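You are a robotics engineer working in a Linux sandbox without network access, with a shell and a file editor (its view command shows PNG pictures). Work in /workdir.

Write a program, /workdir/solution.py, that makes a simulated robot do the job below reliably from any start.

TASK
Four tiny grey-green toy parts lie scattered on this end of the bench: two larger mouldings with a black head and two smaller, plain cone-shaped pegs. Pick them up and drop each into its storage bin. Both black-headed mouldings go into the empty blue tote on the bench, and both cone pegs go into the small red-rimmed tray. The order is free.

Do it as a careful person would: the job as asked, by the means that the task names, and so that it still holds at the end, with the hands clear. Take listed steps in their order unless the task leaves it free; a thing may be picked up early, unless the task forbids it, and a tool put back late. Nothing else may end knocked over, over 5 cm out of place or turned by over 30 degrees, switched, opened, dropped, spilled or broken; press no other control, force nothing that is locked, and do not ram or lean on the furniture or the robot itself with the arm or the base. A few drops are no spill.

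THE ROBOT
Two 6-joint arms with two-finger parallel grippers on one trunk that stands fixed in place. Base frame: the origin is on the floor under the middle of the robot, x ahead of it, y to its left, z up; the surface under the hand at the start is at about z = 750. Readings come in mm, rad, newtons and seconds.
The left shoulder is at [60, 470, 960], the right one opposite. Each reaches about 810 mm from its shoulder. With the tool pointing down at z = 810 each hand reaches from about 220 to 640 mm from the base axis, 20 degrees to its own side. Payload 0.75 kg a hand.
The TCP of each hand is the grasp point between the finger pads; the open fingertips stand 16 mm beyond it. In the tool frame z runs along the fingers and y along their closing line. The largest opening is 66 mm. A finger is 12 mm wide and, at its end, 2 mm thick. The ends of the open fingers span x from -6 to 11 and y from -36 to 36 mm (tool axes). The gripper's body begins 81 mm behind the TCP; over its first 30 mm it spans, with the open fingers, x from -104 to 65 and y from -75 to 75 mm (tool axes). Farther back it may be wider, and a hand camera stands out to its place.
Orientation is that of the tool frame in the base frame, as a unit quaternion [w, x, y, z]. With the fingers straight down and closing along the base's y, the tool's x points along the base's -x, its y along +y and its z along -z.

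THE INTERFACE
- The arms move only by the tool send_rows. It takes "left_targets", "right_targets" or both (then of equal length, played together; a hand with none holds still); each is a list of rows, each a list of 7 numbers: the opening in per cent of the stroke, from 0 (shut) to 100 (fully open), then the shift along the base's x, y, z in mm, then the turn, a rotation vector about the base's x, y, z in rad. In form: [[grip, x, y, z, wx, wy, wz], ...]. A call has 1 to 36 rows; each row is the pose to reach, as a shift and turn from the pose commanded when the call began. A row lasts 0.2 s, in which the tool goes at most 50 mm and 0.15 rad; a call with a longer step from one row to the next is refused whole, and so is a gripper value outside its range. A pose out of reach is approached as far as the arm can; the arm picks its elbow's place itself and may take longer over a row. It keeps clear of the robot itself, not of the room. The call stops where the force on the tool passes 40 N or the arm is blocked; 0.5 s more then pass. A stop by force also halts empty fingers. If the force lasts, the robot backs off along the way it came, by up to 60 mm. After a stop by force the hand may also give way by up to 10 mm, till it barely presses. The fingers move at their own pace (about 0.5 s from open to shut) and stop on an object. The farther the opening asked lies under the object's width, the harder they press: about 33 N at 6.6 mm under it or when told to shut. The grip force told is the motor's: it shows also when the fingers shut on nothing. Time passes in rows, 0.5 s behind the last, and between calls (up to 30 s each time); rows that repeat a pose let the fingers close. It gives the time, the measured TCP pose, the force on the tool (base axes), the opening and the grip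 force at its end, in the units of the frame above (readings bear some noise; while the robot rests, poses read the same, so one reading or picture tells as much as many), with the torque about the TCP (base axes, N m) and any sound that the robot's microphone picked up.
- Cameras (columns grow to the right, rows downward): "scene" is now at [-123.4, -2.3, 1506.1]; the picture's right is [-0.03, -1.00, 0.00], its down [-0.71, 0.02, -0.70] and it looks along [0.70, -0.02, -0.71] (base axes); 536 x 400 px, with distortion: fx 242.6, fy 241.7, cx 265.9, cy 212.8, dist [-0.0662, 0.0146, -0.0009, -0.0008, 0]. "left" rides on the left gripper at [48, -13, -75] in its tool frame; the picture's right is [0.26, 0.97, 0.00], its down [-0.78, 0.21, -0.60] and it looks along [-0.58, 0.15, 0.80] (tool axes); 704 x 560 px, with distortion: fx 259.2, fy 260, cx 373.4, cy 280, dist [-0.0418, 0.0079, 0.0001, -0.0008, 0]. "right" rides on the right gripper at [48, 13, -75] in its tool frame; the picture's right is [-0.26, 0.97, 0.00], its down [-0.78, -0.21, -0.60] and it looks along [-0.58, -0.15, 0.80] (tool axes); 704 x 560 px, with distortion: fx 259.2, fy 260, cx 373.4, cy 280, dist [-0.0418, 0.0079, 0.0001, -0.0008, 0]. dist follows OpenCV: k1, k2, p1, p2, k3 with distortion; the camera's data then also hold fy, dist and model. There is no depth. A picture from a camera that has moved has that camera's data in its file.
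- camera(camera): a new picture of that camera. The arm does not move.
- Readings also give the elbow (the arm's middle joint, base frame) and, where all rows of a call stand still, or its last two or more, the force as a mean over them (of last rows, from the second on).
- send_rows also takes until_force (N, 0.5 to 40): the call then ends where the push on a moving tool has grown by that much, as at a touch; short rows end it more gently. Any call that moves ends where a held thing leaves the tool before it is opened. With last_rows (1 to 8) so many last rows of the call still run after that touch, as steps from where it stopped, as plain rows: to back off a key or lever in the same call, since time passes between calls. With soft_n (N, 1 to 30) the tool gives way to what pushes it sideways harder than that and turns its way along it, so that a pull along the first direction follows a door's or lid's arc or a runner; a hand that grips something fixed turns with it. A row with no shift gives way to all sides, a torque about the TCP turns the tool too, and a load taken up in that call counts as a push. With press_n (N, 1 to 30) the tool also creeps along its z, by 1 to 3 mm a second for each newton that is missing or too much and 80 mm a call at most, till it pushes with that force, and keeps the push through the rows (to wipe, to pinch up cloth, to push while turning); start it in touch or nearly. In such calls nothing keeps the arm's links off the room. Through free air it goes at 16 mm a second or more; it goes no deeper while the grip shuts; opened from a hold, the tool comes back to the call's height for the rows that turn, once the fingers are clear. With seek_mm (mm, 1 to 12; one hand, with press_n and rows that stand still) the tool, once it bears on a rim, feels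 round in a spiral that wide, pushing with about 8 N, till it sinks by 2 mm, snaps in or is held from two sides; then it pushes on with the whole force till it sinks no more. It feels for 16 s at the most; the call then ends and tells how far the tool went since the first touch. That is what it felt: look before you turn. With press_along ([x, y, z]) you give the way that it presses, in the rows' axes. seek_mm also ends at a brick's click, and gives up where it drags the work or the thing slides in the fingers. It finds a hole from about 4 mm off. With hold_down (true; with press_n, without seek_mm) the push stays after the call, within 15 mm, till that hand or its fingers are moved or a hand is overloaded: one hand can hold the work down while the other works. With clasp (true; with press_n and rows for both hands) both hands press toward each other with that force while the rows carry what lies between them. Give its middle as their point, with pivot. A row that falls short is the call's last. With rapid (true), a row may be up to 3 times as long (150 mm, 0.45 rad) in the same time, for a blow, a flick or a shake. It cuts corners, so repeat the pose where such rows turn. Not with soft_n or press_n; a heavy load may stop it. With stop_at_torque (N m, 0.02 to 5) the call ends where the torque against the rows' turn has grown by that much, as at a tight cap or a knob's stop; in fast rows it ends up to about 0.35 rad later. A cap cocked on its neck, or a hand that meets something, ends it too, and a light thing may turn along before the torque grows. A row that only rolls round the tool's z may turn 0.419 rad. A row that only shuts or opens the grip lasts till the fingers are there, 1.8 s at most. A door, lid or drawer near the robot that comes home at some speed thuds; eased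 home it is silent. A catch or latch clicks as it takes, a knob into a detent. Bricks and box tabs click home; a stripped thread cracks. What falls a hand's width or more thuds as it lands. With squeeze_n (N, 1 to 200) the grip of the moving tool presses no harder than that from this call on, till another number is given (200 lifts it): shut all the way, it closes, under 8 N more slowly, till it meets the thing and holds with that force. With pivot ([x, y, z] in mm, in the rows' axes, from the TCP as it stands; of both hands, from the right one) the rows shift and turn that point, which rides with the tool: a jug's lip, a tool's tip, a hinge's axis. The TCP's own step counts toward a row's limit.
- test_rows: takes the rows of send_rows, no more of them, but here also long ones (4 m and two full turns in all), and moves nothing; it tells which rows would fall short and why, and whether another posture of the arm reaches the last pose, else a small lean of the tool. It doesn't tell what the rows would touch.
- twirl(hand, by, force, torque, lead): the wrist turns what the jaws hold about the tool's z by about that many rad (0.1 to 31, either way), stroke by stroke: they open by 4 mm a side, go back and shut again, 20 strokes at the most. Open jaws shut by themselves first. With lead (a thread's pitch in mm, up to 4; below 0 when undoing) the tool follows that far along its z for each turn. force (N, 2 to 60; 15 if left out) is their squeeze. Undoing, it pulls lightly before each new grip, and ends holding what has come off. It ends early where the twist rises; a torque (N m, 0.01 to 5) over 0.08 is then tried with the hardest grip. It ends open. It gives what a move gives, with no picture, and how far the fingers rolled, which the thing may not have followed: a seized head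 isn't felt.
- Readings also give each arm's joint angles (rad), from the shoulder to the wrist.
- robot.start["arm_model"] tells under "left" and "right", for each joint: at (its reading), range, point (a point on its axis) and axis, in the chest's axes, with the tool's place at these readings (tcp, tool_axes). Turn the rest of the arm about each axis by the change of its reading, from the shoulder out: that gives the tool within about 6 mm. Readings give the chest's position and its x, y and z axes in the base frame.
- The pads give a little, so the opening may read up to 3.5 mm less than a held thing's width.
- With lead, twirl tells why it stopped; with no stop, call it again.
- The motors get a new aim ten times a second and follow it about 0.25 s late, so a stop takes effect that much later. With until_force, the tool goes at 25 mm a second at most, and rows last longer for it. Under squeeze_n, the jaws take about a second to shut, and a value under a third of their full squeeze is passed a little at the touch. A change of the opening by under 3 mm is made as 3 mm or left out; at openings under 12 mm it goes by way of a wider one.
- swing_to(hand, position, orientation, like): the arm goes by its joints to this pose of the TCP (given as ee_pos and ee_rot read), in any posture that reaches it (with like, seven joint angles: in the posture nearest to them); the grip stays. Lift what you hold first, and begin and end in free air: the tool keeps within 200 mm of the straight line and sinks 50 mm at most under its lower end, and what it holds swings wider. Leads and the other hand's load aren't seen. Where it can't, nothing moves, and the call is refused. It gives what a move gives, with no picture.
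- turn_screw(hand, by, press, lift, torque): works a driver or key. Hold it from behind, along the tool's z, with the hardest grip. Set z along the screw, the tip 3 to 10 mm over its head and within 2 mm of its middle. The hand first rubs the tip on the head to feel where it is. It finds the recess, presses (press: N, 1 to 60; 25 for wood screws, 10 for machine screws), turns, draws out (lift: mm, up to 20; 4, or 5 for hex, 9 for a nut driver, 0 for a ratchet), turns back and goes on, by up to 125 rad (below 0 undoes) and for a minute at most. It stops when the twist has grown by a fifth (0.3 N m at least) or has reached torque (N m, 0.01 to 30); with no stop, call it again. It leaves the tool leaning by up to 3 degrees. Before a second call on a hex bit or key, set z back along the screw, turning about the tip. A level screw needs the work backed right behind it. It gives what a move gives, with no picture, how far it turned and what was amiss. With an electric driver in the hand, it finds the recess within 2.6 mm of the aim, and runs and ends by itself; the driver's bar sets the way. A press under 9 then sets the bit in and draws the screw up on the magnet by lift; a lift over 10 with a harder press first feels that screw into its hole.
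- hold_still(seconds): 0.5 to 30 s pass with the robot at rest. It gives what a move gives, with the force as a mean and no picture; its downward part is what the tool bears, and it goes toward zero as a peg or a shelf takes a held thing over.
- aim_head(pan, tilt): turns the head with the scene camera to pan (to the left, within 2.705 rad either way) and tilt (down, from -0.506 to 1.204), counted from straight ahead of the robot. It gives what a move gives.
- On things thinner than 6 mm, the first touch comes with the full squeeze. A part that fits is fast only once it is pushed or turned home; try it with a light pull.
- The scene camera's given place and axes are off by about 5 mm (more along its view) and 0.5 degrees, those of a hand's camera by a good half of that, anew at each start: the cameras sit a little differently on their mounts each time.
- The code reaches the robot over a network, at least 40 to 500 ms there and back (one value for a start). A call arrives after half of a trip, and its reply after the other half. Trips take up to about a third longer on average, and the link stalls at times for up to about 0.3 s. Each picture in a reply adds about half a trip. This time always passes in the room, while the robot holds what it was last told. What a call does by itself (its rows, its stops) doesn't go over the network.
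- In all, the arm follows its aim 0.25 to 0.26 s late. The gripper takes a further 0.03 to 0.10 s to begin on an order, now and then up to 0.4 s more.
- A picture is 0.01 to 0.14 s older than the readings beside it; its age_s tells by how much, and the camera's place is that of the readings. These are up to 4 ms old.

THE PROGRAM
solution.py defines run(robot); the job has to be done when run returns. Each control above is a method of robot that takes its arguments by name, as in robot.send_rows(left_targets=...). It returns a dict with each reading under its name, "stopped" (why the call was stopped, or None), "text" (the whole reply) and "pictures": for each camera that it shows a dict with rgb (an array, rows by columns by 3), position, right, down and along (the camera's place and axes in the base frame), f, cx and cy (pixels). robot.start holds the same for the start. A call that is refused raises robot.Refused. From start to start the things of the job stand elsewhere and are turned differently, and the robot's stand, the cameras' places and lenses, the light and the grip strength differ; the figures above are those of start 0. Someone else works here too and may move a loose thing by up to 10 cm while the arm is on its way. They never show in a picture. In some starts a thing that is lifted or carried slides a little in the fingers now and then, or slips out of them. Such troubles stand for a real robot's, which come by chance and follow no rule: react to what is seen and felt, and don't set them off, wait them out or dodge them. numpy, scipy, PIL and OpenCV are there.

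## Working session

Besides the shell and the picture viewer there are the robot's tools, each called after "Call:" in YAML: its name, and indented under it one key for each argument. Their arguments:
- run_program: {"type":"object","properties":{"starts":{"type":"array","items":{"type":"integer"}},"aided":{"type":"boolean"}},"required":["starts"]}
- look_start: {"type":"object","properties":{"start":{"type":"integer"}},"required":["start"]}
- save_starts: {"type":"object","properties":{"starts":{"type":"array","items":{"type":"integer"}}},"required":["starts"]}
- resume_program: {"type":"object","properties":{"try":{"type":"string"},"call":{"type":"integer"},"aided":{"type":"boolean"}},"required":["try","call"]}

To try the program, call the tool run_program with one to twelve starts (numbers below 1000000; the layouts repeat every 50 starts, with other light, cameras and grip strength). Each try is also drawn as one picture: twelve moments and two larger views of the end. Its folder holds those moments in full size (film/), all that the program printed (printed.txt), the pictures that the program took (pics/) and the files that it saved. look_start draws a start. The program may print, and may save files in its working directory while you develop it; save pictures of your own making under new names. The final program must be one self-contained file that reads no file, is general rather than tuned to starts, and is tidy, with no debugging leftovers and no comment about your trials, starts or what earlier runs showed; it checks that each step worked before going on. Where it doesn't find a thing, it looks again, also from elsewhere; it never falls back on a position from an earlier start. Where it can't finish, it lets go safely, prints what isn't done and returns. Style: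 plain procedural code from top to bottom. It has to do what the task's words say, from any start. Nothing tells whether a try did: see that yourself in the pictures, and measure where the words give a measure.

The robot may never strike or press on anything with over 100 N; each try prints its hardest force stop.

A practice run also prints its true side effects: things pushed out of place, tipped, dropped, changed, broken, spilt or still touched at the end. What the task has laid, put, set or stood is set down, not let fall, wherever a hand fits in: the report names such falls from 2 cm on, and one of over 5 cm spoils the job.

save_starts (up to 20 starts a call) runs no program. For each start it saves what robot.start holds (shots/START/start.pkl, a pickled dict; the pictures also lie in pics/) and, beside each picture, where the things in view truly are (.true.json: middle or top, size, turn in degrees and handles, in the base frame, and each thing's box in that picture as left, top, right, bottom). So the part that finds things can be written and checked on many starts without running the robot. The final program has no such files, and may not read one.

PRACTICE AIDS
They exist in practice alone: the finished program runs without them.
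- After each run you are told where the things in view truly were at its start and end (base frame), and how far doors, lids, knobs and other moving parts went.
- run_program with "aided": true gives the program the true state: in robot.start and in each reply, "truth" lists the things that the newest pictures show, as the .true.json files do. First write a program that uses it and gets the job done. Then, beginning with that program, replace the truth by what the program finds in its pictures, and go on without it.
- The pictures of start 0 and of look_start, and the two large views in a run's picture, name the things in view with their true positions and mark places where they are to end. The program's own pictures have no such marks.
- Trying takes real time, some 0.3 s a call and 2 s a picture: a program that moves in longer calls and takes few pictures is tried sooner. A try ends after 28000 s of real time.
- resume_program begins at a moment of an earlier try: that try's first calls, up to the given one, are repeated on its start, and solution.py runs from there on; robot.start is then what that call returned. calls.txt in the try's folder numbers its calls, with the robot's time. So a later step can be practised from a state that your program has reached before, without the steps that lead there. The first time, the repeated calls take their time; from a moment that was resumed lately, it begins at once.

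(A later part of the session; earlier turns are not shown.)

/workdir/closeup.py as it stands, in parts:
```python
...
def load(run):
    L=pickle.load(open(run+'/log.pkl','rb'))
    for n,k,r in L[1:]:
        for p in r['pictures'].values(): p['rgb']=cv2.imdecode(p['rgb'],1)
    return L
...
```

Call:
run_program:
  starts: [0,4]
  aided: true

```text
start 0: the program ran to its end; ended at 2314 s after 1308 calls; force stops 0; side effects: none; picture: runs/010_start0/film.png
truly, at the start (base frame, mm): black-headed moulding middle [416.0, 101.0, 757.0], turned -11.0 degrees; empty blue tote middle [526.0, -79.0, 786.0], turned -90.0 degrees; black-headed moulding middle [385.0, -114.0, 757.0], turned -48.0 degrees; cone peg middle [323.0, 180.0, 755.0], turned -90.0 degrees; small red tray middle [501.0, 213.0, 763.0], turned -90.0 degrees; cone peg middle [308.0, 254.0, 755.0], turned -20.0 degrees; red stop button of the right fume booth middle [458.0, 548.0, 985.0], slid to -0.0 (shut 0.0, open 4.0); green start button of the right fume booth middle [458.0, 554.0, 898.0], slid to -0.0 (shut 0.0, open 4.0); fan speed knob of the right fume booth middle [455.0, 548.0, 820.0], turned to 0.0 degrees (shut 0.0, open 120.0)
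truly, at the end (base frame, mm): black-headed moulding middle [528.0, -87.0, 759.0], turned 70.0 degrees; empty blue tote middle [535.0, -77.0, 786.0], turned -88.0 degrees; black-headed moulding middle [308.0, -14.0, 757.0], turned -62.0 degrees; cone peg middle [519.0, 218.0, 756.0], turned 155.0 degrees; small red tray middle [515.0, 215.0, 761.0], turned -90.0 degrees; cone peg middle [508.0, 214.0, 756.0], turned -13.0 degrees
truly, parts that move: red stop button of the right fume booth slides from 0 (shut) to 4 (open) mm: -0 at the start, -0 to -0 on the way, -0 at the end; green start button of the right fume booth slides from 0 (shut) to 4 (open) mm: -0 at the start, -0 to -0 on the way, -0 at the end; fan speed knob of the right fume booth turns from 0 (shut) to 120 (open) degrees: 0 at the start, 0 to 0 on the way, 0 at the end
Putting a moulding away: the fingers do not get round it
Putting a moulding away: it is not in the fingers
Putting a moulding away: it is not in the fingers
Putting a peg away: the fingers do not get round it
Putting a peg away: the fingers do not get round it
Putting a peg away: it is not seen where it was let go
Putting a moulding away: it is no longer where it was
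Putting a peg away: the fingers do not get round it
Putting a moulding away: it is no longer where it was
Putting a peg away: neither hand fits in
Putting a peg away: the fingers do not get round it
Putting a moulding away: it is no longer where it was
Putting a peg away: the fingers do not get round it
Not done: 0 of 2 mouldings seen in the tote.
Not done: 0 of 2 pegs seen in the tray.

start 4: the program ran to its end; ended at 558 s after 361 calls; force stops 0; side effects: none; picture: runs/010_start4/film.png
truly, at the start (base frame, mm): black-headed moulding middle [334.0, -71.0, 757.0], turned 146.0 degrees; empty blue tote middle [576.0, -79.0, 786.0], turned -90.0 degrees; black-headed moulding middle [445.0, -64.0, 757.0], turned -3.0 degrees; cone peg middle [373.0, 180.0, 755.0], turned -90.0 degrees; small red tray middle [551.0, 212.0, 763.0], turned -90.0 degrees; cone peg middle [358.0, 254.0, 755.0], turned -20.0 degrees; red stop button of the right fume booth middle [508.0, 548.0, 985.0], slid to -0.0 (shut 0.0, open 4.0); green start button of the right fume booth middle [508.0, 554.0, 898.0], slid to -0.0 (shut 0.0, open 4.0); fan speed knob of the right fume booth middle [505.0, 548.0, 820.0], turned to 0.0 degrees (shut 0.0, open 120.0)
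truly, at the end (base frame, mm): black-headed moulding middle [554.0, -107.0, 760.0], turned -153.0 degrees; empty blue tote middle [576.0, -79.0, 786.0], turned -90.0 degrees; cone peg middle [588.0, 188.0, 756.0], turned -132.0 degrees; small red tray middle [551.0, 212.0, 763.0], turned -90.0 degrees; cone peg middle [592.0, 231.0, 756.0], turned -159.0 degrees; green start button of the right fume booth middle [508.0, 554.0, 898.0], slid to -0.0 (shut 0.0, open 4.0)
truly, parts that move: red stop button of the right fume booth slides from 0 (shut) to 4 (open) mm: -0 at the start, -0 to -0 on the way, -0 at the end; green start button of the right fume booth slides from 0 (shut) to 4 (open) mm: -0 at the start, -0 to -0 on the way, -0 at the end; fan speed knob of the right fume booth turns from 0 (shut) to 120 (open) degrees: 0 at the start, 0 to 0 on the way, 0 at the end
Putting a moulding away: its bin does not stand still
Putting a moulding away: neither hand fits in
Putting a moulding away: neither hand fits in
Putting a peg away: neither hand fits in
Putting a peg away: neither hand fits in
Putting a moulding away: neither hand fits in
Putting a moulding away: neither hand fits in
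Putting a peg away: neither hand fits in
Putting a peg away: neither hand fits in
Putting a moulding away: neither hand fits in
Putting a moulding away: neither hand fits in
Putting a peg away: neither hand fits in
Putting a peg away: neither hand fits in
Putting a moulding away: the left hand has no clear way there
Putting a moulding away: neither hand fits in
Putting a peg away: neither hand fits in
Putting a peg away: neither hand fits in
Putting a moulding away: the left hand has no clear way there
Putting a moulding away: neither hand fits in
Putting a peg away: neither hand fits in
Putting a peg away: neither hand fits in
Putting a moulding away: the left hand has no clear way there
Putting a moulding away: neither hand fits in
Putting a peg away: neither hand fits in
Putting a peg away: neither hand fits in
Not done: 0 of 2 mouldings seen in the tote.
Not done: 0 of 2 pegs seen in the tray.
```

```bash
cd /workdir; grep -v "step\|joints" runs/010_start4/trace.txt | cut -c1-170 | head -190
```

```text
  3    bin tote [575.1 -71.6   0.5] from [551.4 -73.4   0. ] wrong 0.00 n 5632
  3    bin tray [550.  216.1  -0.2] from [506.7 216.    0. ] wrong 0.00 n 286
 11 mount left [-2.1 -2.4  0.6] [-0.2  0.7  0.2 -0.8]
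 11    blob [425.8 -81.6] d 422 con 0.22 m 0.94 0 p 0.83 105
 11    blob [357.8 172.2] d 296 con 0.19 m 0.93 0 p 0.99 0
 11    blob [343.8 246.2] d 296 con 0.17 m 0.93 70 p 0.98 70
 11    blob [362.2 177.8] d 237 con 0.20 m 0.87 350 p 0.99 0
 11    blob [348.6 251.3] d 261 con 0.16 m 0.86 260 p 0.98 70
 11    blob [358.4 257.2] d 197 con 0.17 m 0.90 80 p 0.98 70
 11    blob [376.7 183.8] d 214 con 0.20 m 0.91 25 p 0.99 0
 11    bin tote [581.6 -70.4   0.4] from [575.1 -71.6   0.5] wrong 0.00 n 5245
 11    bin tray [557.1 222.5   0.1] from [550.  216.1  -0.2] wrong 0.00 n 518
 22 mount right [1.  0.7 0.4] [-0.1 -0.6  0.1  0.5]
 22    blob [333.3 -82.9] d 292 con 0.15 m 0.97 145 p 0.87 145
 22    blob [369.2 160.6] d 373 con 0.15 m 0.83 315 p 0.96 0
 22    blob [440.5 -74.8] d 313 con 0.16 m 0.96 175 p 0.95 0
 22    blob [333.3 -81.7] d 246 con 0.11 m 0.93 145 p 0.91 90
 22    blob [440.6 -74.3] d 253 con 0.17 m 0.95 190 p 0.92 10
 22    blob [336.1 -78.8] d 210 con 0.21 m 0.96 145 p 0.81 160
 22    blob [445.2 -69.6] d 230 con 0.22 m 0.95 0 p 0.86 345
 22    bin tote [582.4 -78.3   0.1] from [581.6 -70.4   0.4] wrong 0.00 n 8877
 22    bin tray [559.4 208.7  -0.7] from [557.1 222.5   0.1] wrong 0.00 n 126
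 22 PART peg [380.  187.5] 0 lead -0.09 
 22 PART peg [364. 261.] 70 lead -0.08 
 22 PART moulding [450.6 -63.3] 0 lead 0.06 
 22 PART moulding [339.4 -70.4] 145 lead 0.10 
 22    arm left grip 0.1 end 0.4
 24 FETCH peg [364. 261.] left
 28    bin tray [557.3 208.6   2.1] from [559.4 208.7  -0.7] wrong 0.02 n 61
 28    blob [364.  261.1] d 186 con 0.17 m 0.90 85 p 0.98 70
 29 grip [364.  261.1 753. ] [-20.   0.   0.] cost 0.0 room 40
 31    blob [363.8 261. ] d 155 con 0.19 m 0.88 85 p 0.98 70
 33    blob [363.4 261.1] d 127 con 0.19 m 0.86 95 p 0.98 70
 35    blob [363.2 261.5] d 111 con 0.19 m 0.84 100 p 0.98 70
 44    touch [ -0.5  -0.2 753.3] 6.07
 45    blob [363.2 262. ] d 97 con 0.18 m 0.83 100 p 0.98 70
 45 between True -0.5 0.6 z 753.3
 46 shut 12.5
 47 lifted 12.5
 48 end [557.3 208.6 766. ] [ -7.7 -10.   -0. ] cost 0.3 room 23
 51    bin tote [582.4 -70.1   0.2] from [582.4 -78.3   0.1] wrong 0.00 n 4732
 51    bin tray [557.5 224.1   0.5] from [557.3 208.6   2.1] wrong 0.00 n 1406
 54 release [555.9 208.8 766. ] 12.5 4.38
 58    blob [598.4 243.3] d 214 con 0.16 m 0.90 140 p 0.98 110
 58    arm left grip 0.3 end 0.3
 58 FETCH peg [380.  187.5] left
 62    bin tray [557.5 221.9   1. ] from [557.5 224.1   0.5] wrong 0.00 n 403
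 62    blob [169.9 166.9] d 274 con 0.31 m 0.49 285 p 0.53 110
 62    blob [597.9 240.8] d 300 con 0.19 m 0.91 170 p 0.97 115
 62    blob [379.7 187.9] d 192 con 0.20 m 0.89 10 p 0.99 0
 63 grip [379.7 187.9 753. ] [-90.   0.   0.] cost 0.0 room 28
 65    blob [379.6 188.3] d 160 con 0.20 m 0.89 15 p 0.99 0
 67    blob [379.9 188.4] d 127 con 0.21 m 0.86 25 p 0.99 0
 69    blob [379.8 188.6] d 111 con 0.20 m 0.85 25 p 0.99 0
 80    touch [ -0.2   0.5 753.5] 5.37
 81    blob [379.9 188.9] d 98 con 0.20 m 0.84 30 p 0.98 0
 81 between True -0.4 0.5 z 753.5
 82 shut 4.7
 83 lifted 4.7
 84 end [557.5 221.9 766. ] [ -6.5 -10.    0. ] cost 0.3 room 24
 87    bin tote [583.2 -67.9   0.2] from [582.4 -70.1   0.2] wrong 0.00 n 4492
 87    bin tray [557.2 224.5   0.4] from [557.5 221.9   1. ] wrong 0.00 n 1215
 90 release [556.8 221.8 765.9] 4.7 5.0
 94    blob [594.4 201.1] d 206 con 0.16 m 0.87 130 p 0.99 315
 94    blob [598.  243.7] d 210 con 0.16 m 0.89 140 p 0.98 110
 94    arm left grip 5.0 no end
 94    arm right grip 1.1 end 6.3
 97 FETCH moulding [450.6 -63.3] right
101    bin tote [584.2 -78.5   0.1] from [583.2 -67.9   0.2] wrong 0.00 n 3210
101    bin tray [558.8 211.    0.2] from [557.2 224.5   0.4] wrong 0.00 n 111
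101    blob [451.3 -63. ] d 179 con 0.22 m 0.93 0 p 0.82 355
102 grip [453.2 -63.  753. ] [  0. -15.   0.] cost 1.0 room 19
104    blob [451.2 -62.6] d 149 con 0.22 m 0.92 355 p 0.79 355
106    blob [451.3 -62.2] d 121 con 0.21 m 0.90 355 p 0.78 175
108    blob [446.8 -61.5] d 107 con 0.18 m 0.90 185 p 0.83 170
117    touch [  0.9   1.9 757.9] 4.28
118    blob [446.8 -60.2] d 101 con 0.18 m 0.89 145 p 0.84 175
118    blob [455.5 -62.5] d 109 con 0.11 m 0.49 50 p 0.69 355
118 between True 1.3 -1.1 z 757.9
119 shut 12.5
120 lifted 12.5
121 end [ 584.3 -145.9  784. ] [ 36.7 -20.    0. ] cost 6.0 room 14
125    bin tote [588.4 -74.9  -2.7] from [584.2 -78.5   0.1] wrong 0.00 n 14382
128 release [ 581.5 -146.4  780.6] 12.5 4.18
132    blob [ 590.3 -142.3] d 207 con 0.10 m 0.81 35 p 0.85 30
132    arm left grip 1.7 no end
132    arm right grip 0.3 end 7.6
132 FETCH moulding [339.4 -70.4] right
137    bin tote [585.1 -76.    0.2] from [588.4 -74.9  -2.7] wrong 0.00 n 1203
137    blob [338.8 -68.5] d 195 con 0.21 m 0.96 145 p 0.81 145
138 grip [338.8 -68.5 753. ] [-35.   0.   0.] cost 0.0 room 28
140    blob [339.1 -68.4] d 163 con 0.22 m 0.96 145 p 0.79 150
142    blob [339.7 -68.5] d 126 con 0.22 m 0.95 150 p 0.79 150
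144    blob [340.5 -68.9] d 111 con 0.22 m 0.95 150 p 0.79 150
153    touch [ -0.4  -1.3 756.3] 4.66
154    blob [340.8 -69. ] d 101 con 0.21 m 0.94 150 p 0.79 155
154 between True 0.5 1.3 z 756.3
155 shut 12.5
156 lifted 12.5
157 end [ 562.3 -109.7  784. ] [ 16.9 -20.    0. ] cost 7.5 room 9
161    bin tote [605.3 -75.6   1.4] from [585.1 -76.    0.2] wrong 0.00 n 17313
162 end [ 583.9 -143.4  784. ] [ 15.9 -20.    0. ] cost 11.9 room 10
164    bin tote [617.  -76.5   1. ] from [605.3 -75.6   1.4] wrong 0.00 n 15915
165 end [ 595.2 -144.3  784. ] [ 15.2 -20.    0. ] cost 12.5 room 10
167    bin tote [582.6 -76.5   0.7] from [617.  -76.5   1. ] wrong 0.00 n 15203
168 end [ 560.  -110.5  784. ] [ 17. -20.   0.] cost 7.3 room 9
171    bin tote [597.5 -75.3   1.7] from [582.6 -76.5   0.7] wrong 0.00 n 18152
173 !! Putting a moulding away: its bin does not stand still
186    blob [593.2 199. ] d 375 con 0.14 m 0.94 150 p 0.99 320
186    blob [596.8 240.9] d 382 con 0.13 m 0.97 170 p 0.97 115
186    blob [593.2 199.1] d 308 con 0.15 m 0.92 220 p 0.99 315
186    blob [596.7 241.3] d 324 con 0.14 m 0.95 190 p 0.97 115
186    blob [596.7 241.9] d 317 con 0.16 m 0.96 180 p 0.97 115
186    blob [593.8 199.4] d 317 con 0.15 m 0.94 140 p 0.99 320
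186    blob [593.8 202.5] d 297 con 0.15 m 0.85 145 p 0.97 320
186    blob [598.  244.5] d 302 con 0.15 m 0.89 140 p 0.96 110
186    bin tote [584.5 -67.1   1.4] from [597.5 -75.3   1.7] wrong 0.00 n 5294
186    bin tray [556.6 225.7   1.1] from [558.8 211.    0.2] wrong 0.00 n 573
198    blob [ 569.8 -102.6] d 303 con 0.12 m 0.75 200 p 0.90 15
198    blob [ 595.2 -145.7] d 319 con 0.09 m 0.74 195 p 0.90 20
198    blob [597.  196.6] d 456 con 0.15 m 0.91 250 p 0.98 310
198    blob [ 566.7 -103.1] d 308 con 0.11 m 0.77 200 p 0.89 20
198    blob [ 592.8 -145.8] d 320 con 0.07 m 0.70 190 p 0.86 20
198    bin tote [579.9 -76.7  -0.1] from [584.5 -67.1   1.4] wrong 0.00 n 8654
198 PART peg [ 591.2 -145.9] 20 lead -0.16 
198 PART peg [ 566.3 -103.1] 15 lead -0.14 
198 PART moulding [594.6 203.5] 145 lead -0.07 
198 PART moulding [598.4 245.6] 140 lead -0.03 
198 !! Putting a moulding away: neither hand fits in
198 !! Putting a moulding away: neither hand fits in
198 !! Putting a peg away: neither hand fits in
198 !! Putting a peg away: neither hand fits in
209    blob [596.7 244.9] d 399 con 0.13 m 0.97 170 p 0.98 115
209    blob [594.1 202.5] d 394 con 0.13 m 0.94 150 p 0.99 320
209    blob [593.  206.9] d 318 con 0.15 m 0.92 220 p 0.98 60
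209    blob [596.6 245. ] d 331 con 0.14 m 0.96 165 p 0.98 110
209    blob [596.4 246. ] d 332 con 0.15 m 0.96 175 p 0.97 120
209    blob [594.2 203.7] d 333 con 0.14 m 0.95 135 p 0.98 325
209    blob [593.3 203.6] d 293 con 0.16 m 0.84 145 p 0.97 320
209    blob [596.5 245.9] d 297 con 0.14 m 0.89 140 p 0.96 115
209    bin tote [583.6 -66.8   1.5] from [579.9 -76.7  -0.1] wrong 0.00 n 4722
209    bin tray [556.4 225.8   1.2] from [556.6 225.7   1.1] wrong 0.00 n 525
221    blob [ 561.5 -108. ] d 378 con 0.07 m 0.67 340 p 0.82 250
221    blob [ 566.2 -103.4] d 302 con 0.13 m 0.74 200 p 0.89 15
221    blob [ 591.2 -145.6] d 317 con 0.08 m 0.72 195 p 0.88 25
221    blob [593.5 194.2] d 454 con 0.15 m 0.89 250 p 0.97 315
221    blob [ 560.2 -104.9] d 308 con 0.11 m 0.74 200 p 0.87 225
221    blob [ 590.1 -144.8] d 319 con 0.08 m 0.73 200 p 0.88 20
221    bin tote [576.9 -75.8  -0.1] from [583.6 -66.8   1.5] wrong 0.00 n 8603
221 PART peg [ 587.8 -144.3] 25 lead -0.16 
221 PART peg [ 563.1 -102.6] 15 lead -0.14 
221 PART moulding [594.3 203.5] 145 lead -0.07 
221 PART moulding [597.7 245.8] 140 lead -0.02 
221 !! Putting a moulding away: neither hand fits in
221 !! Putting a moulding away: neither hand fits in
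221 !! Putting a peg away: neither hand fits in
221 !! Putting a peg away: neither hand fits in
232    blob [596.5 245.8] d 401 con 0.13 m 0.97 170 p 0.97 115
232    blob [593.6 203.9] d 396 con 0.13 m 0.94 145 p 0.99 320
232    blob [593.6 203.1] d 320 con 0.15 m 0.92 220 p 0.98 320
232    blob [596.6 245.5] d 334 con 0.14 m 0.96 165 p 0.97 115
232    blob [597.3 245.4] d 335 con 0.15 m 0.96 175 p 0.96 115
232    blob [595.  203.2] d 336 con 0.14 m 0.94 135 p 0.98 325
232    blob [594.1 204.2] d 292 con 0.15 m 0.84 140 p 0.97 320
232    blob [597.8 246.3] d 297 con 0.15 m 0.90 140 p 0.96 115
232    bin tote [584.  -66.9   1.3] from [576.9 -75.8  -0.1] wrong 0.00 n 4676
232    bin tray [556.7 226.9   1.3] from [556.4 225.8   1.2] wrong 0.00 n 518
244    blob [ 563.1 -102. ] d 299 con 0.12 m 0.74 200 p 0.89 15
244    blob [ 588.2 -144.1] d 314 con 0.08 m 0.73 190 p 0.89 20
244    blob [591.1 192.8] d 452 con 0.15 m 0.90 255 p 0.96 315
244    blob [ 561.3 -102.3] d 307 con 0.12 m 0.76 200 p 0.89 20
244    bin tote [576.6 -75.9  -0.2] from [584.  -66.9   1.3] wrong 0.01 n 8657
244    bin tray [552.9 212.5   0.9] from [556.7 226.9   1.3] wrong 0.00 n 77
244 PART peg [ 587.3 -144.3] 20 lead -0.16 
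244 PART peg [ 562.3 -102.2] 15 lead -0.14 
244 PART moulding [594.4 204.4] 140 lead -0.07 
244 PART moulding [598.1 246.5] 140 lead -0.02 
244 !! Putting a moulding away: neither hand fits in
244 !! Putting a moulding away: neither hand fits in
244 !! Putting a peg away: neither hand fits in
244 !! Putting a peg away: neither hand fits in
255    blob [597.  246.2] d 405 con 0.12 m 0.97 185 p 0.97 120
255    blob [594.  204.2] d 398 con 0.13 m 0.94 140 p 0.99 320
255    blob [601.1 244.2] d 338 con 0.14 m 0.97 170 p 0.97 10
255    blob [594.3 203.5] d 323 con 0.14 m 0.92 225 p 0.99 320
255    blob [598.5 245.3] d 335 con 0.14 m 0.96 180 p 0.97 120
255    blob [595.9 203.1] d 334 con 0.14 m 0.94 140 p 0.98 325
255    blob [595. 204.] d 295 con 0.15 m 0.86 140 p 0.97 320
255    blob [598.5 246.4] d 301 con 0.14 m 0.90 145 p 0.96 115
255    bin tote [585.  -66.3   1.5] from [576.6 -75.9  -0.2] wrong 0.00 n 4944
```

```bash
cd /workdir && grep -v "step\|joints\|blob" runs/010_start0/trace.txt | cut -c1-150 | head -150
```

```text
  3    bin tote [523.6 -82.3  -0.2] from [499.4 -80.2   0. ] wrong 0.00 n 3476
  3    bin tray [502.4 205.3  -0. ] from [456.5 196.7   0. ] wrong 0.01 n 151
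 11 mount left [ 2.2 -1.6 -0.1] [-0.1  0.4  0.1 -0.4]
 11    bin tote [536.6 -66.2   1.5] from [523.6 -82.3  -0.2] wrong 0.00 n 5186
 11    bin tray [508.6 228.    1. ] from [502.4 205.3  -0. ] wrong 0.00 n 555
 21 mount right [-1.  -1.5  2. ] [-0.  -0.2  0.   0.2]
 21    bin tote [531.8 -80.5   0.5] from [536.6 -66.2   1.5] wrong 0.00 n 10623
 21    bin tray [506.6 213.1  -0.4] from [508.6 228.    1. ] wrong 0.00 n 155
 21 PART peg [331.  190.5] 5 lead -0.10 
 21 PART peg [314.5 264.7] 75 lead -0.09 
 21 PART moulding [ 390.  -116.2] 310 lead 0.06 
 21 PART moulding [425.3 113.4] 355 lead 0.08 
 21    arm left grip 0.1 end 0.0
 23 FETCH peg [314.5 264.7] left
 27    bin tray [507.1 213.1  -0.3] from [506.6 213.1  -0.4] wrong 0.00 n 81
 28 grip [314.  264.1 753. ] [-20.   0.   0.] cost 0.0 room 40
 44    touch [  2.   -1.3 754.7] 4.1
 45 between True 2.3 0.4 z 754.7
 46 shut 12.9
 47 lifted 12.7
 48 end [507.1 213.1 766. ] [-9.9  0.   0. ] cost 0.0 room 23
 52    bin tote [538.2 -68.2   0.5] from [531.8 -80.5   0.5] wrong 0.00 n 4642
 52    bin tray [508.5 227.2   0.9] from [507.1 213.1  -0.3] wrong 0.00 n 1076
 55 release [502.8 213.1 763.3] 12.7 3.9
 59    arm left grip 0.3 end 0.6
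 59 FETCH peg [331.  190.5] left
 63    bin tote [543.5 -65.6   0.9] from [538.2 -68.2   0.5] wrong 0.00 n 131
 63    bin tray [512.  241.    0.2] from [508.5 227.2   0.9] wrong 0.00 n 382
 64 grip [334.1 190.6 753. ] [-90.   0.   0.] cost 0.0 room 33
 79    touch [  0.4  -1.9 754.6] 4.07
 80 between True 2.2 -0.3 z 754.6
 81 shut 4.6
 82 lifted 4.6
 83 end [518.4 260.3 766. ] [-6.9  0.   0. ] cost 0.4 room 20
 87    bin tote [534.8 -64.8   2.4] from [543.5 -65.6   0.9] wrong 0.00 n 2354
 87    bin tray [507.6 227.3   1.2] from [512.  241.    0.2] wrong 0.00 n 1205
 90 release [514.6 259.  762.3] 4.6 4.01
 94    arm left grip 4.1 no end
 94 FETCH moulding [425.3 113.4] left
 98    bin tote [537.6 -68.6   0.2] from [534.8 -64.8   2.4] wrong 0.00 n 1222
 98    bin tray [511.5 225.6   1.5] from [507.6 227.3   1.2] wrong 0.00 n 558
 99 grip [430.8 112.2 753. ] [-25. -30.  -0.] cost 2.9 room 17
104    bin tote [539.4 -67.    2.3] from [537.6 -68.6   0.2] wrong 0.00 n 3560
104    bin tray [511.6 225.    1.3] from [511.5 225.6   1.5] wrong 0.00 n 464
105 grip [430.2 112.  753. ] [-25. -30.  -0.] cost 2.9 room 17
117    touch [  1.4  -0.9 762.9] 5.93
118 between True 0.8 -0.1 z 762.9
125    bin tote [550.  -69.8   3.4] from [539.4 -67.    2.3] wrong 0.00 n 1270
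125    bin tray [516.6 223.4   1. ] from [511.6 225.    1.3] wrong 0.00 n 549
126 grip [434.2 110.5 753. ] [-15. -30.  -0.] cost 1.9 room 20
130    bin tote [545.5 -72.7   1.1] from [550.  -69.8   3.4] wrong 0.01 n 4963
130    bin tray [517.2 227.3   1.3] from [516.6 223.4   1. ] wrong 0.00 n 456
131 grip [434.1 111.3 753. ] [-15. -30.  -0.] cost 1.7 room 20
144    touch [  1.   -0.6 762.2] 5.43
145 between True 0.0 0.5 z 762.2
152    bin tote [548.7 -67.9   3.4] from [545.5 -72.7   1.1] wrong 0.00 n 1285
152    bin tray [514.5 223.4   1.3] from [517.2 227.3   1.3] wrong 0.00 n 559
153 grip [433.3 109.9 753. ] [-20. -30.  -0.] cost 2.3 room 19
157    bin tote [545.9 -73.2   1.6] from [548.7 -67.9   3.4] wrong 0.01 n 4264
157    bin tray [514.  226.1   2. ] from [514.5 223.4   1.3] wrong 0.00 n 479
158 grip [433.6 110.6 753. ] [-15. -30.  -0.] cost 1.7 room 21
178    touch [  0.3  -0.2 763.2] 5.12
179 between True -0.5 0.4 z 763.2
186    bin tote [551.7 -67.6   4.1] from [545.9 -73.2   1.6] wrong 0.00 n 1297
186    bin tray [514.7 222.9   1.7] from [514.  226.1   2. ] wrong 0.00 n 560
187 grip [434.4 112.2 753. ] [-15. -30.  -0.] cost 1.9 room 20
191    bin tote [547.9 -73.    1.8] from [551.7 -67.6   4.1] wrong 0.01 n 4607
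191    bin tray [515.2 226.9   1.8] from [514.7 222.9   1.7] wrong 0.00 n 449
192 grip [434.8 113.1 753. ] [-10. -30.  -0.] cost 1.5 room 21
205    touch [  1.9  -1.2 764. ] 4.29
206 between True 1.7 1.3 z 764.0
207 !! Putting a moulding away: the fingers do not get round it
207    arm left grip 3.3 no end
207    arm right grip 0.9 end 4.0
211 FETCH moulding [ 390.  -116.2] right
214    bin tote [528.7 -79.9   1.8] from [547.9 -73.    1.8] wrong 0.00 n 6777
215 grip [ 390.1 -119.3  753. ] [-40. -30.  -0.] cost 1.9 room 20
219    bin tote [529.5 -81.5   1.7] from [528.7 -79.9   1.8] wrong 0.00 n 7149
220 grip [ 388.3 -116.7  753. ] [ 0. -8.  0.] cost 1.7 room 20
224    bin tote [531.7 -76.4   0. ] from [529.5 -81.5   1.7] wrong 0.00 n 3215
225 grip [ 390.5 -116.4  753. ] [ 0. -8.  0.] cost 1.5 room 20
241    touch [ -0.5   0.8 758.4] 4.95
242 between True -0.6 -0.9 z 758.4
243 shut 11.7
244 lifted 11.7
245 end [ 508.8 -143.7  766. ] [19.8  0.   0. ] cost 2.9 room 19
249    bin tote [480.2 -81.9   1.5] from [531.7 -76.4   0. ] wrong 0.00 n 15132
250 end [ 482.  -149.2  766. ] [62.7  0.   0. ] cost 1.2 room 22
253    bin tote [526.9 -79.7   1.2] from [480.2 -81.9   1.5] wrong 0.00 n 8832
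254 end [ 505.3 -147.5  766. ] [19.9  0.   0. ] cost 2.5 room 19
257    bin tote [527.9 -80.7   1.6] from [526.9 -79.7   1.2] wrong 0.00 n 14661
260 release [ 506.2 -147.3  766.3] 11.5 4.03
278    bin tote [535.1 -67.5   1.7] from [527.9 -80.7   1.6] wrong 0.00 n 4918
278    bin tray [503.3 226.8   1.6] from [515.2 226.9   1.8] wrong 0.00 n 566
289    bin tote [523.1 -81.2   0.1] from [535.1 -67.5   1.7] wrong 0.00 n 10588
289    bin tray [500.5 210.9   0.8] from [503.3 226.8   1.6] wrong 0.00 n 135
289 PART peg [ 510.7 -148.3] 345 lead -0.14 
289 PART peg [499.9 220.2] 80 lead -0.04 stored
289 PART moulding [503.4 250. ] 235 lead -0.03 
289 PART moulding [421.4 116. ] 350 lead 0.09 
289    arm left grip 2.8 no end
291 FETCH moulding [503.4 250. ] left
294    bin tote [535.3 -76.3   0.3] from [523.1 -81.2   0.1] wrong 0.00 n 1119
294    bin tray [505.4 227.    0.9] from [500.5 210.9   0.8] wrong 0.00 n 651
295 grip [505.6 246.6 753. ] [-100.    0.    0.] cost 2.2 room 16
308    touch [  1.5  -0.7 761.2] 4.9
309 between True -0.5 2.1 z 761.2
310 shut 0.0
311 lifted 0.0
312 !! Putting a moulding away: it is not in the fingers
312    arm left grip 1.8 no end
312 FETCH moulding [421.4 116. ] left
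318    bin tote [538.5 -63.3   1.4] from [535.3 -76.3   0.3] wrong 0.00 n 4633
318    bin tray [518.8 228.3   0.5] from [505.4 227.    0.9] wrong 0.00 n 402
319 grip [427.6 116.9 753. ] [-30. -22.   0.] cost 1.9 room 20
324    bin tote [539.5 -66.4   1.9] from [538.5 -63.3   1.4] wrong 0.00 n 2357
324    bin tray [520.7 226.5   1.1] from [518.8 228.3   0.5] wrong 0.00 n 430
325 grip [427.2 116.2 753. ] [-25. -22.  -0.] cost 1.6 room 20
337    touch [  1.7  -0.6 760.4] 5.36
338 between True 2.1 1.5 z 760.4
339 shut 12.2
340 lifted 12.2
341 end [309.5   0.  759. ] [-40.2   0.    0. ] cost 0.6 room 34
344    bin tray [519.  229.3   0.9] from [520.7 226.5   1.1] wrong 0.05 n 148
347 release [309.4  -1.2 761.2] 12.2 6.09
351    arm left grip 0.2 no end
351    arm right grip 0.2 end 3.9
354 FETCH moulding [307.2   1.3] right
357    bin tote [525.4 -60.4  -8.1] from [539.5 -66.4   1.9] wrong 0.00 n 1124
357    bin tray [509.3 208.8   0.7] from [519.  229.3   0.9] wrong 0.00 n 158
358 grip [295.1 -11.1 753. ] [-25.   0.   0.] cost 0.0 room 28
378    touch [ -0.2   0.7 755.1] 3.8
379 between True -0.4 -0.6 z 755.1
380 shut 12.2
381 lifted 12.2
382 end [520.7 -93.7 766. ] [ 61.4 -10.   -0. ] cost 2.9 room 19
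387    bin tote [526.1 -60.4  -2.4] from [525.4 -60.4  -8.1] wrong 0.00 n 15362
390 release [520.2 -90.9 767.7] 12.2 3.99
394    arm right grip 4.8 no end
394 FETCH peg [ 510.7 -148.3] right
397    bin tote [525.1 -78.9  -1.1] from [526.1 -60.4  -2.4] wrong 0.00 n 13211
398 grip [ 510.5 -145.3  753. ] [90.  0.  0.] cost 4.9 room 8
414    touch [  0.9   0.3 756.1] 4.3
415 between True -1.0 -0.1 z 756.1
416 shut 16.6
417 lifted 16.3
418 end [295.1   0.  759. ] [61.5  0.   0. ] cost 0.3 room 34
424    bin tote [527.9 -79.   -1. ] from [525.1 -78.9  -1.1] wrong 0.00 n 2166
427 release [293.8  -0.4 759.4] 16.3 3.93
431    arm left grip 1.2 end 0.9
```

```bash
cd /workdir && tail -1 runs/010_start0/trace.txt runs/010_start4/trace.txt 2>/dev/null; tail -n1 runs/010_start0/trace.txt; tail -n1 runs/010_start4/trace.txt
cat > full.py <<'E'
import pickle,sys,cv2,numpy as np
L=pickle.load(open(sys.argv[1]+'/log.pkl','rb')); T=[]
for i in map(int,sys.argv[2:]):
    p=list(L[i][2]['pictures'].values())[0]
    im=cv2.resize(cv2.imdecode(p['rgb'],1)[...,::-1],(704,560)); im=np.uint8((im/255.)**0.8*255); cv2.putText(im,str(i),(3,24),0,0.8,(0,255,255),2); T.append(im[:440])
while len(T)%3: T.append(T[0]*0)
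cv2.imwrite('v.png',np.vstack([np.hstack(T[i:i+3]) for i in range(0,len(T),3)]))
E
cat > moved.py <<'E'
import pickle,sys,numpy as np
L=pickle.load(open(sys.argv[1]+'/log.pkl','rb')); last={}
for i,(n,k,r) in enumerate(L):
    for t in r.get('truth') or []:
        if t['name'][-4:] in('tote','tray'):
            c=(t['centre'],t['yaw'],t['tilt'])
            if last.get(t['name'])!=c: print(i,n,t['name'],c); last[t['name']]=c
E
python3 moved.py runs/010_start0; python3 full.py runs/010_start4 125 132 161 164 167 171
```

```text
1308 cpu 137
361 cpu 52
0 start empty blue tote ([526.0, -79.0, 786.0], -90.0, 1)
0 start small red tray ([501.0, 213.0, 763.0], -90.0, 2)
303 send_rows small red tray ([503.0, 211.0, 763.0], -90.0, 2)
305 send_rows small red tray ([504.0, 211.0, 763.0], -90.0, 2)
310 send_rows small red tray ([515.0, 209.0, 763.0], -90.0, 2)
311 send_rows small red tray ([513.0, 211.0, 763.0], -90.0, 2)
411 send_rows empty blue tote ([526.0, -78.0, 786.0], -90.0, 1)
412 send_rows empty blue tote ([527.0, -78.0, 786.0], -90.0, 1)
416 send_rows empty blue tote ([531.0, -77.0, 786.0], -89.0, 1)
417 send_rows empty blue tote ([530.0, -78.0, 786.0], -89.0, 1)
521 send_rows small red tray ([514.0, 210.0, 763.0], -90.0, 2)
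522 send_rows small red tray ([515.0, 210.0, 763.0], -90.0, 2)
527 send_rows small red tray ([516.0, 209.0, 761.0], -90.0, 0)
528 send_rows small red tray ([515.0, 210.0, 761.0], -90.0, 0)
706 send_rows small red tray ([516.0, 210.0, 761.0], -90.0, 0)
711 send_rows small red tray ([516.0, 214.0, 761.0], -90.0, 0)
712 send_rows small red tray ([515.0, 215.0, 761.0], -90.0, 0)
915 send_rows empty blue tote ([531.0, -76.0, 786.0], -89.0, 1)
916 send_rows empty blue tote ([530.0, -77.0, 786.0], -89.0, 1)
925 send_rows empty blue tote ([529.0, -78.0, 786.0], -89.0, 1)
926 send_rows empty blue tote ([529.0, -78.0, 786.0], -90.0, 1)
1214 send_rows empty blue tote ([530.0, -78.0, 786.0], -89.0, 1)
1215 send_rows empty blue tote ([531.0, -77.0, 786.0], -89.0, 1)
1221 send_rows empty blue tote ([535.0, -76.0, 786.0], -88.0, 1)
1222 send_rows empty blue tote ([535.0, -77.0, 786.0], -88.0, 1)
```

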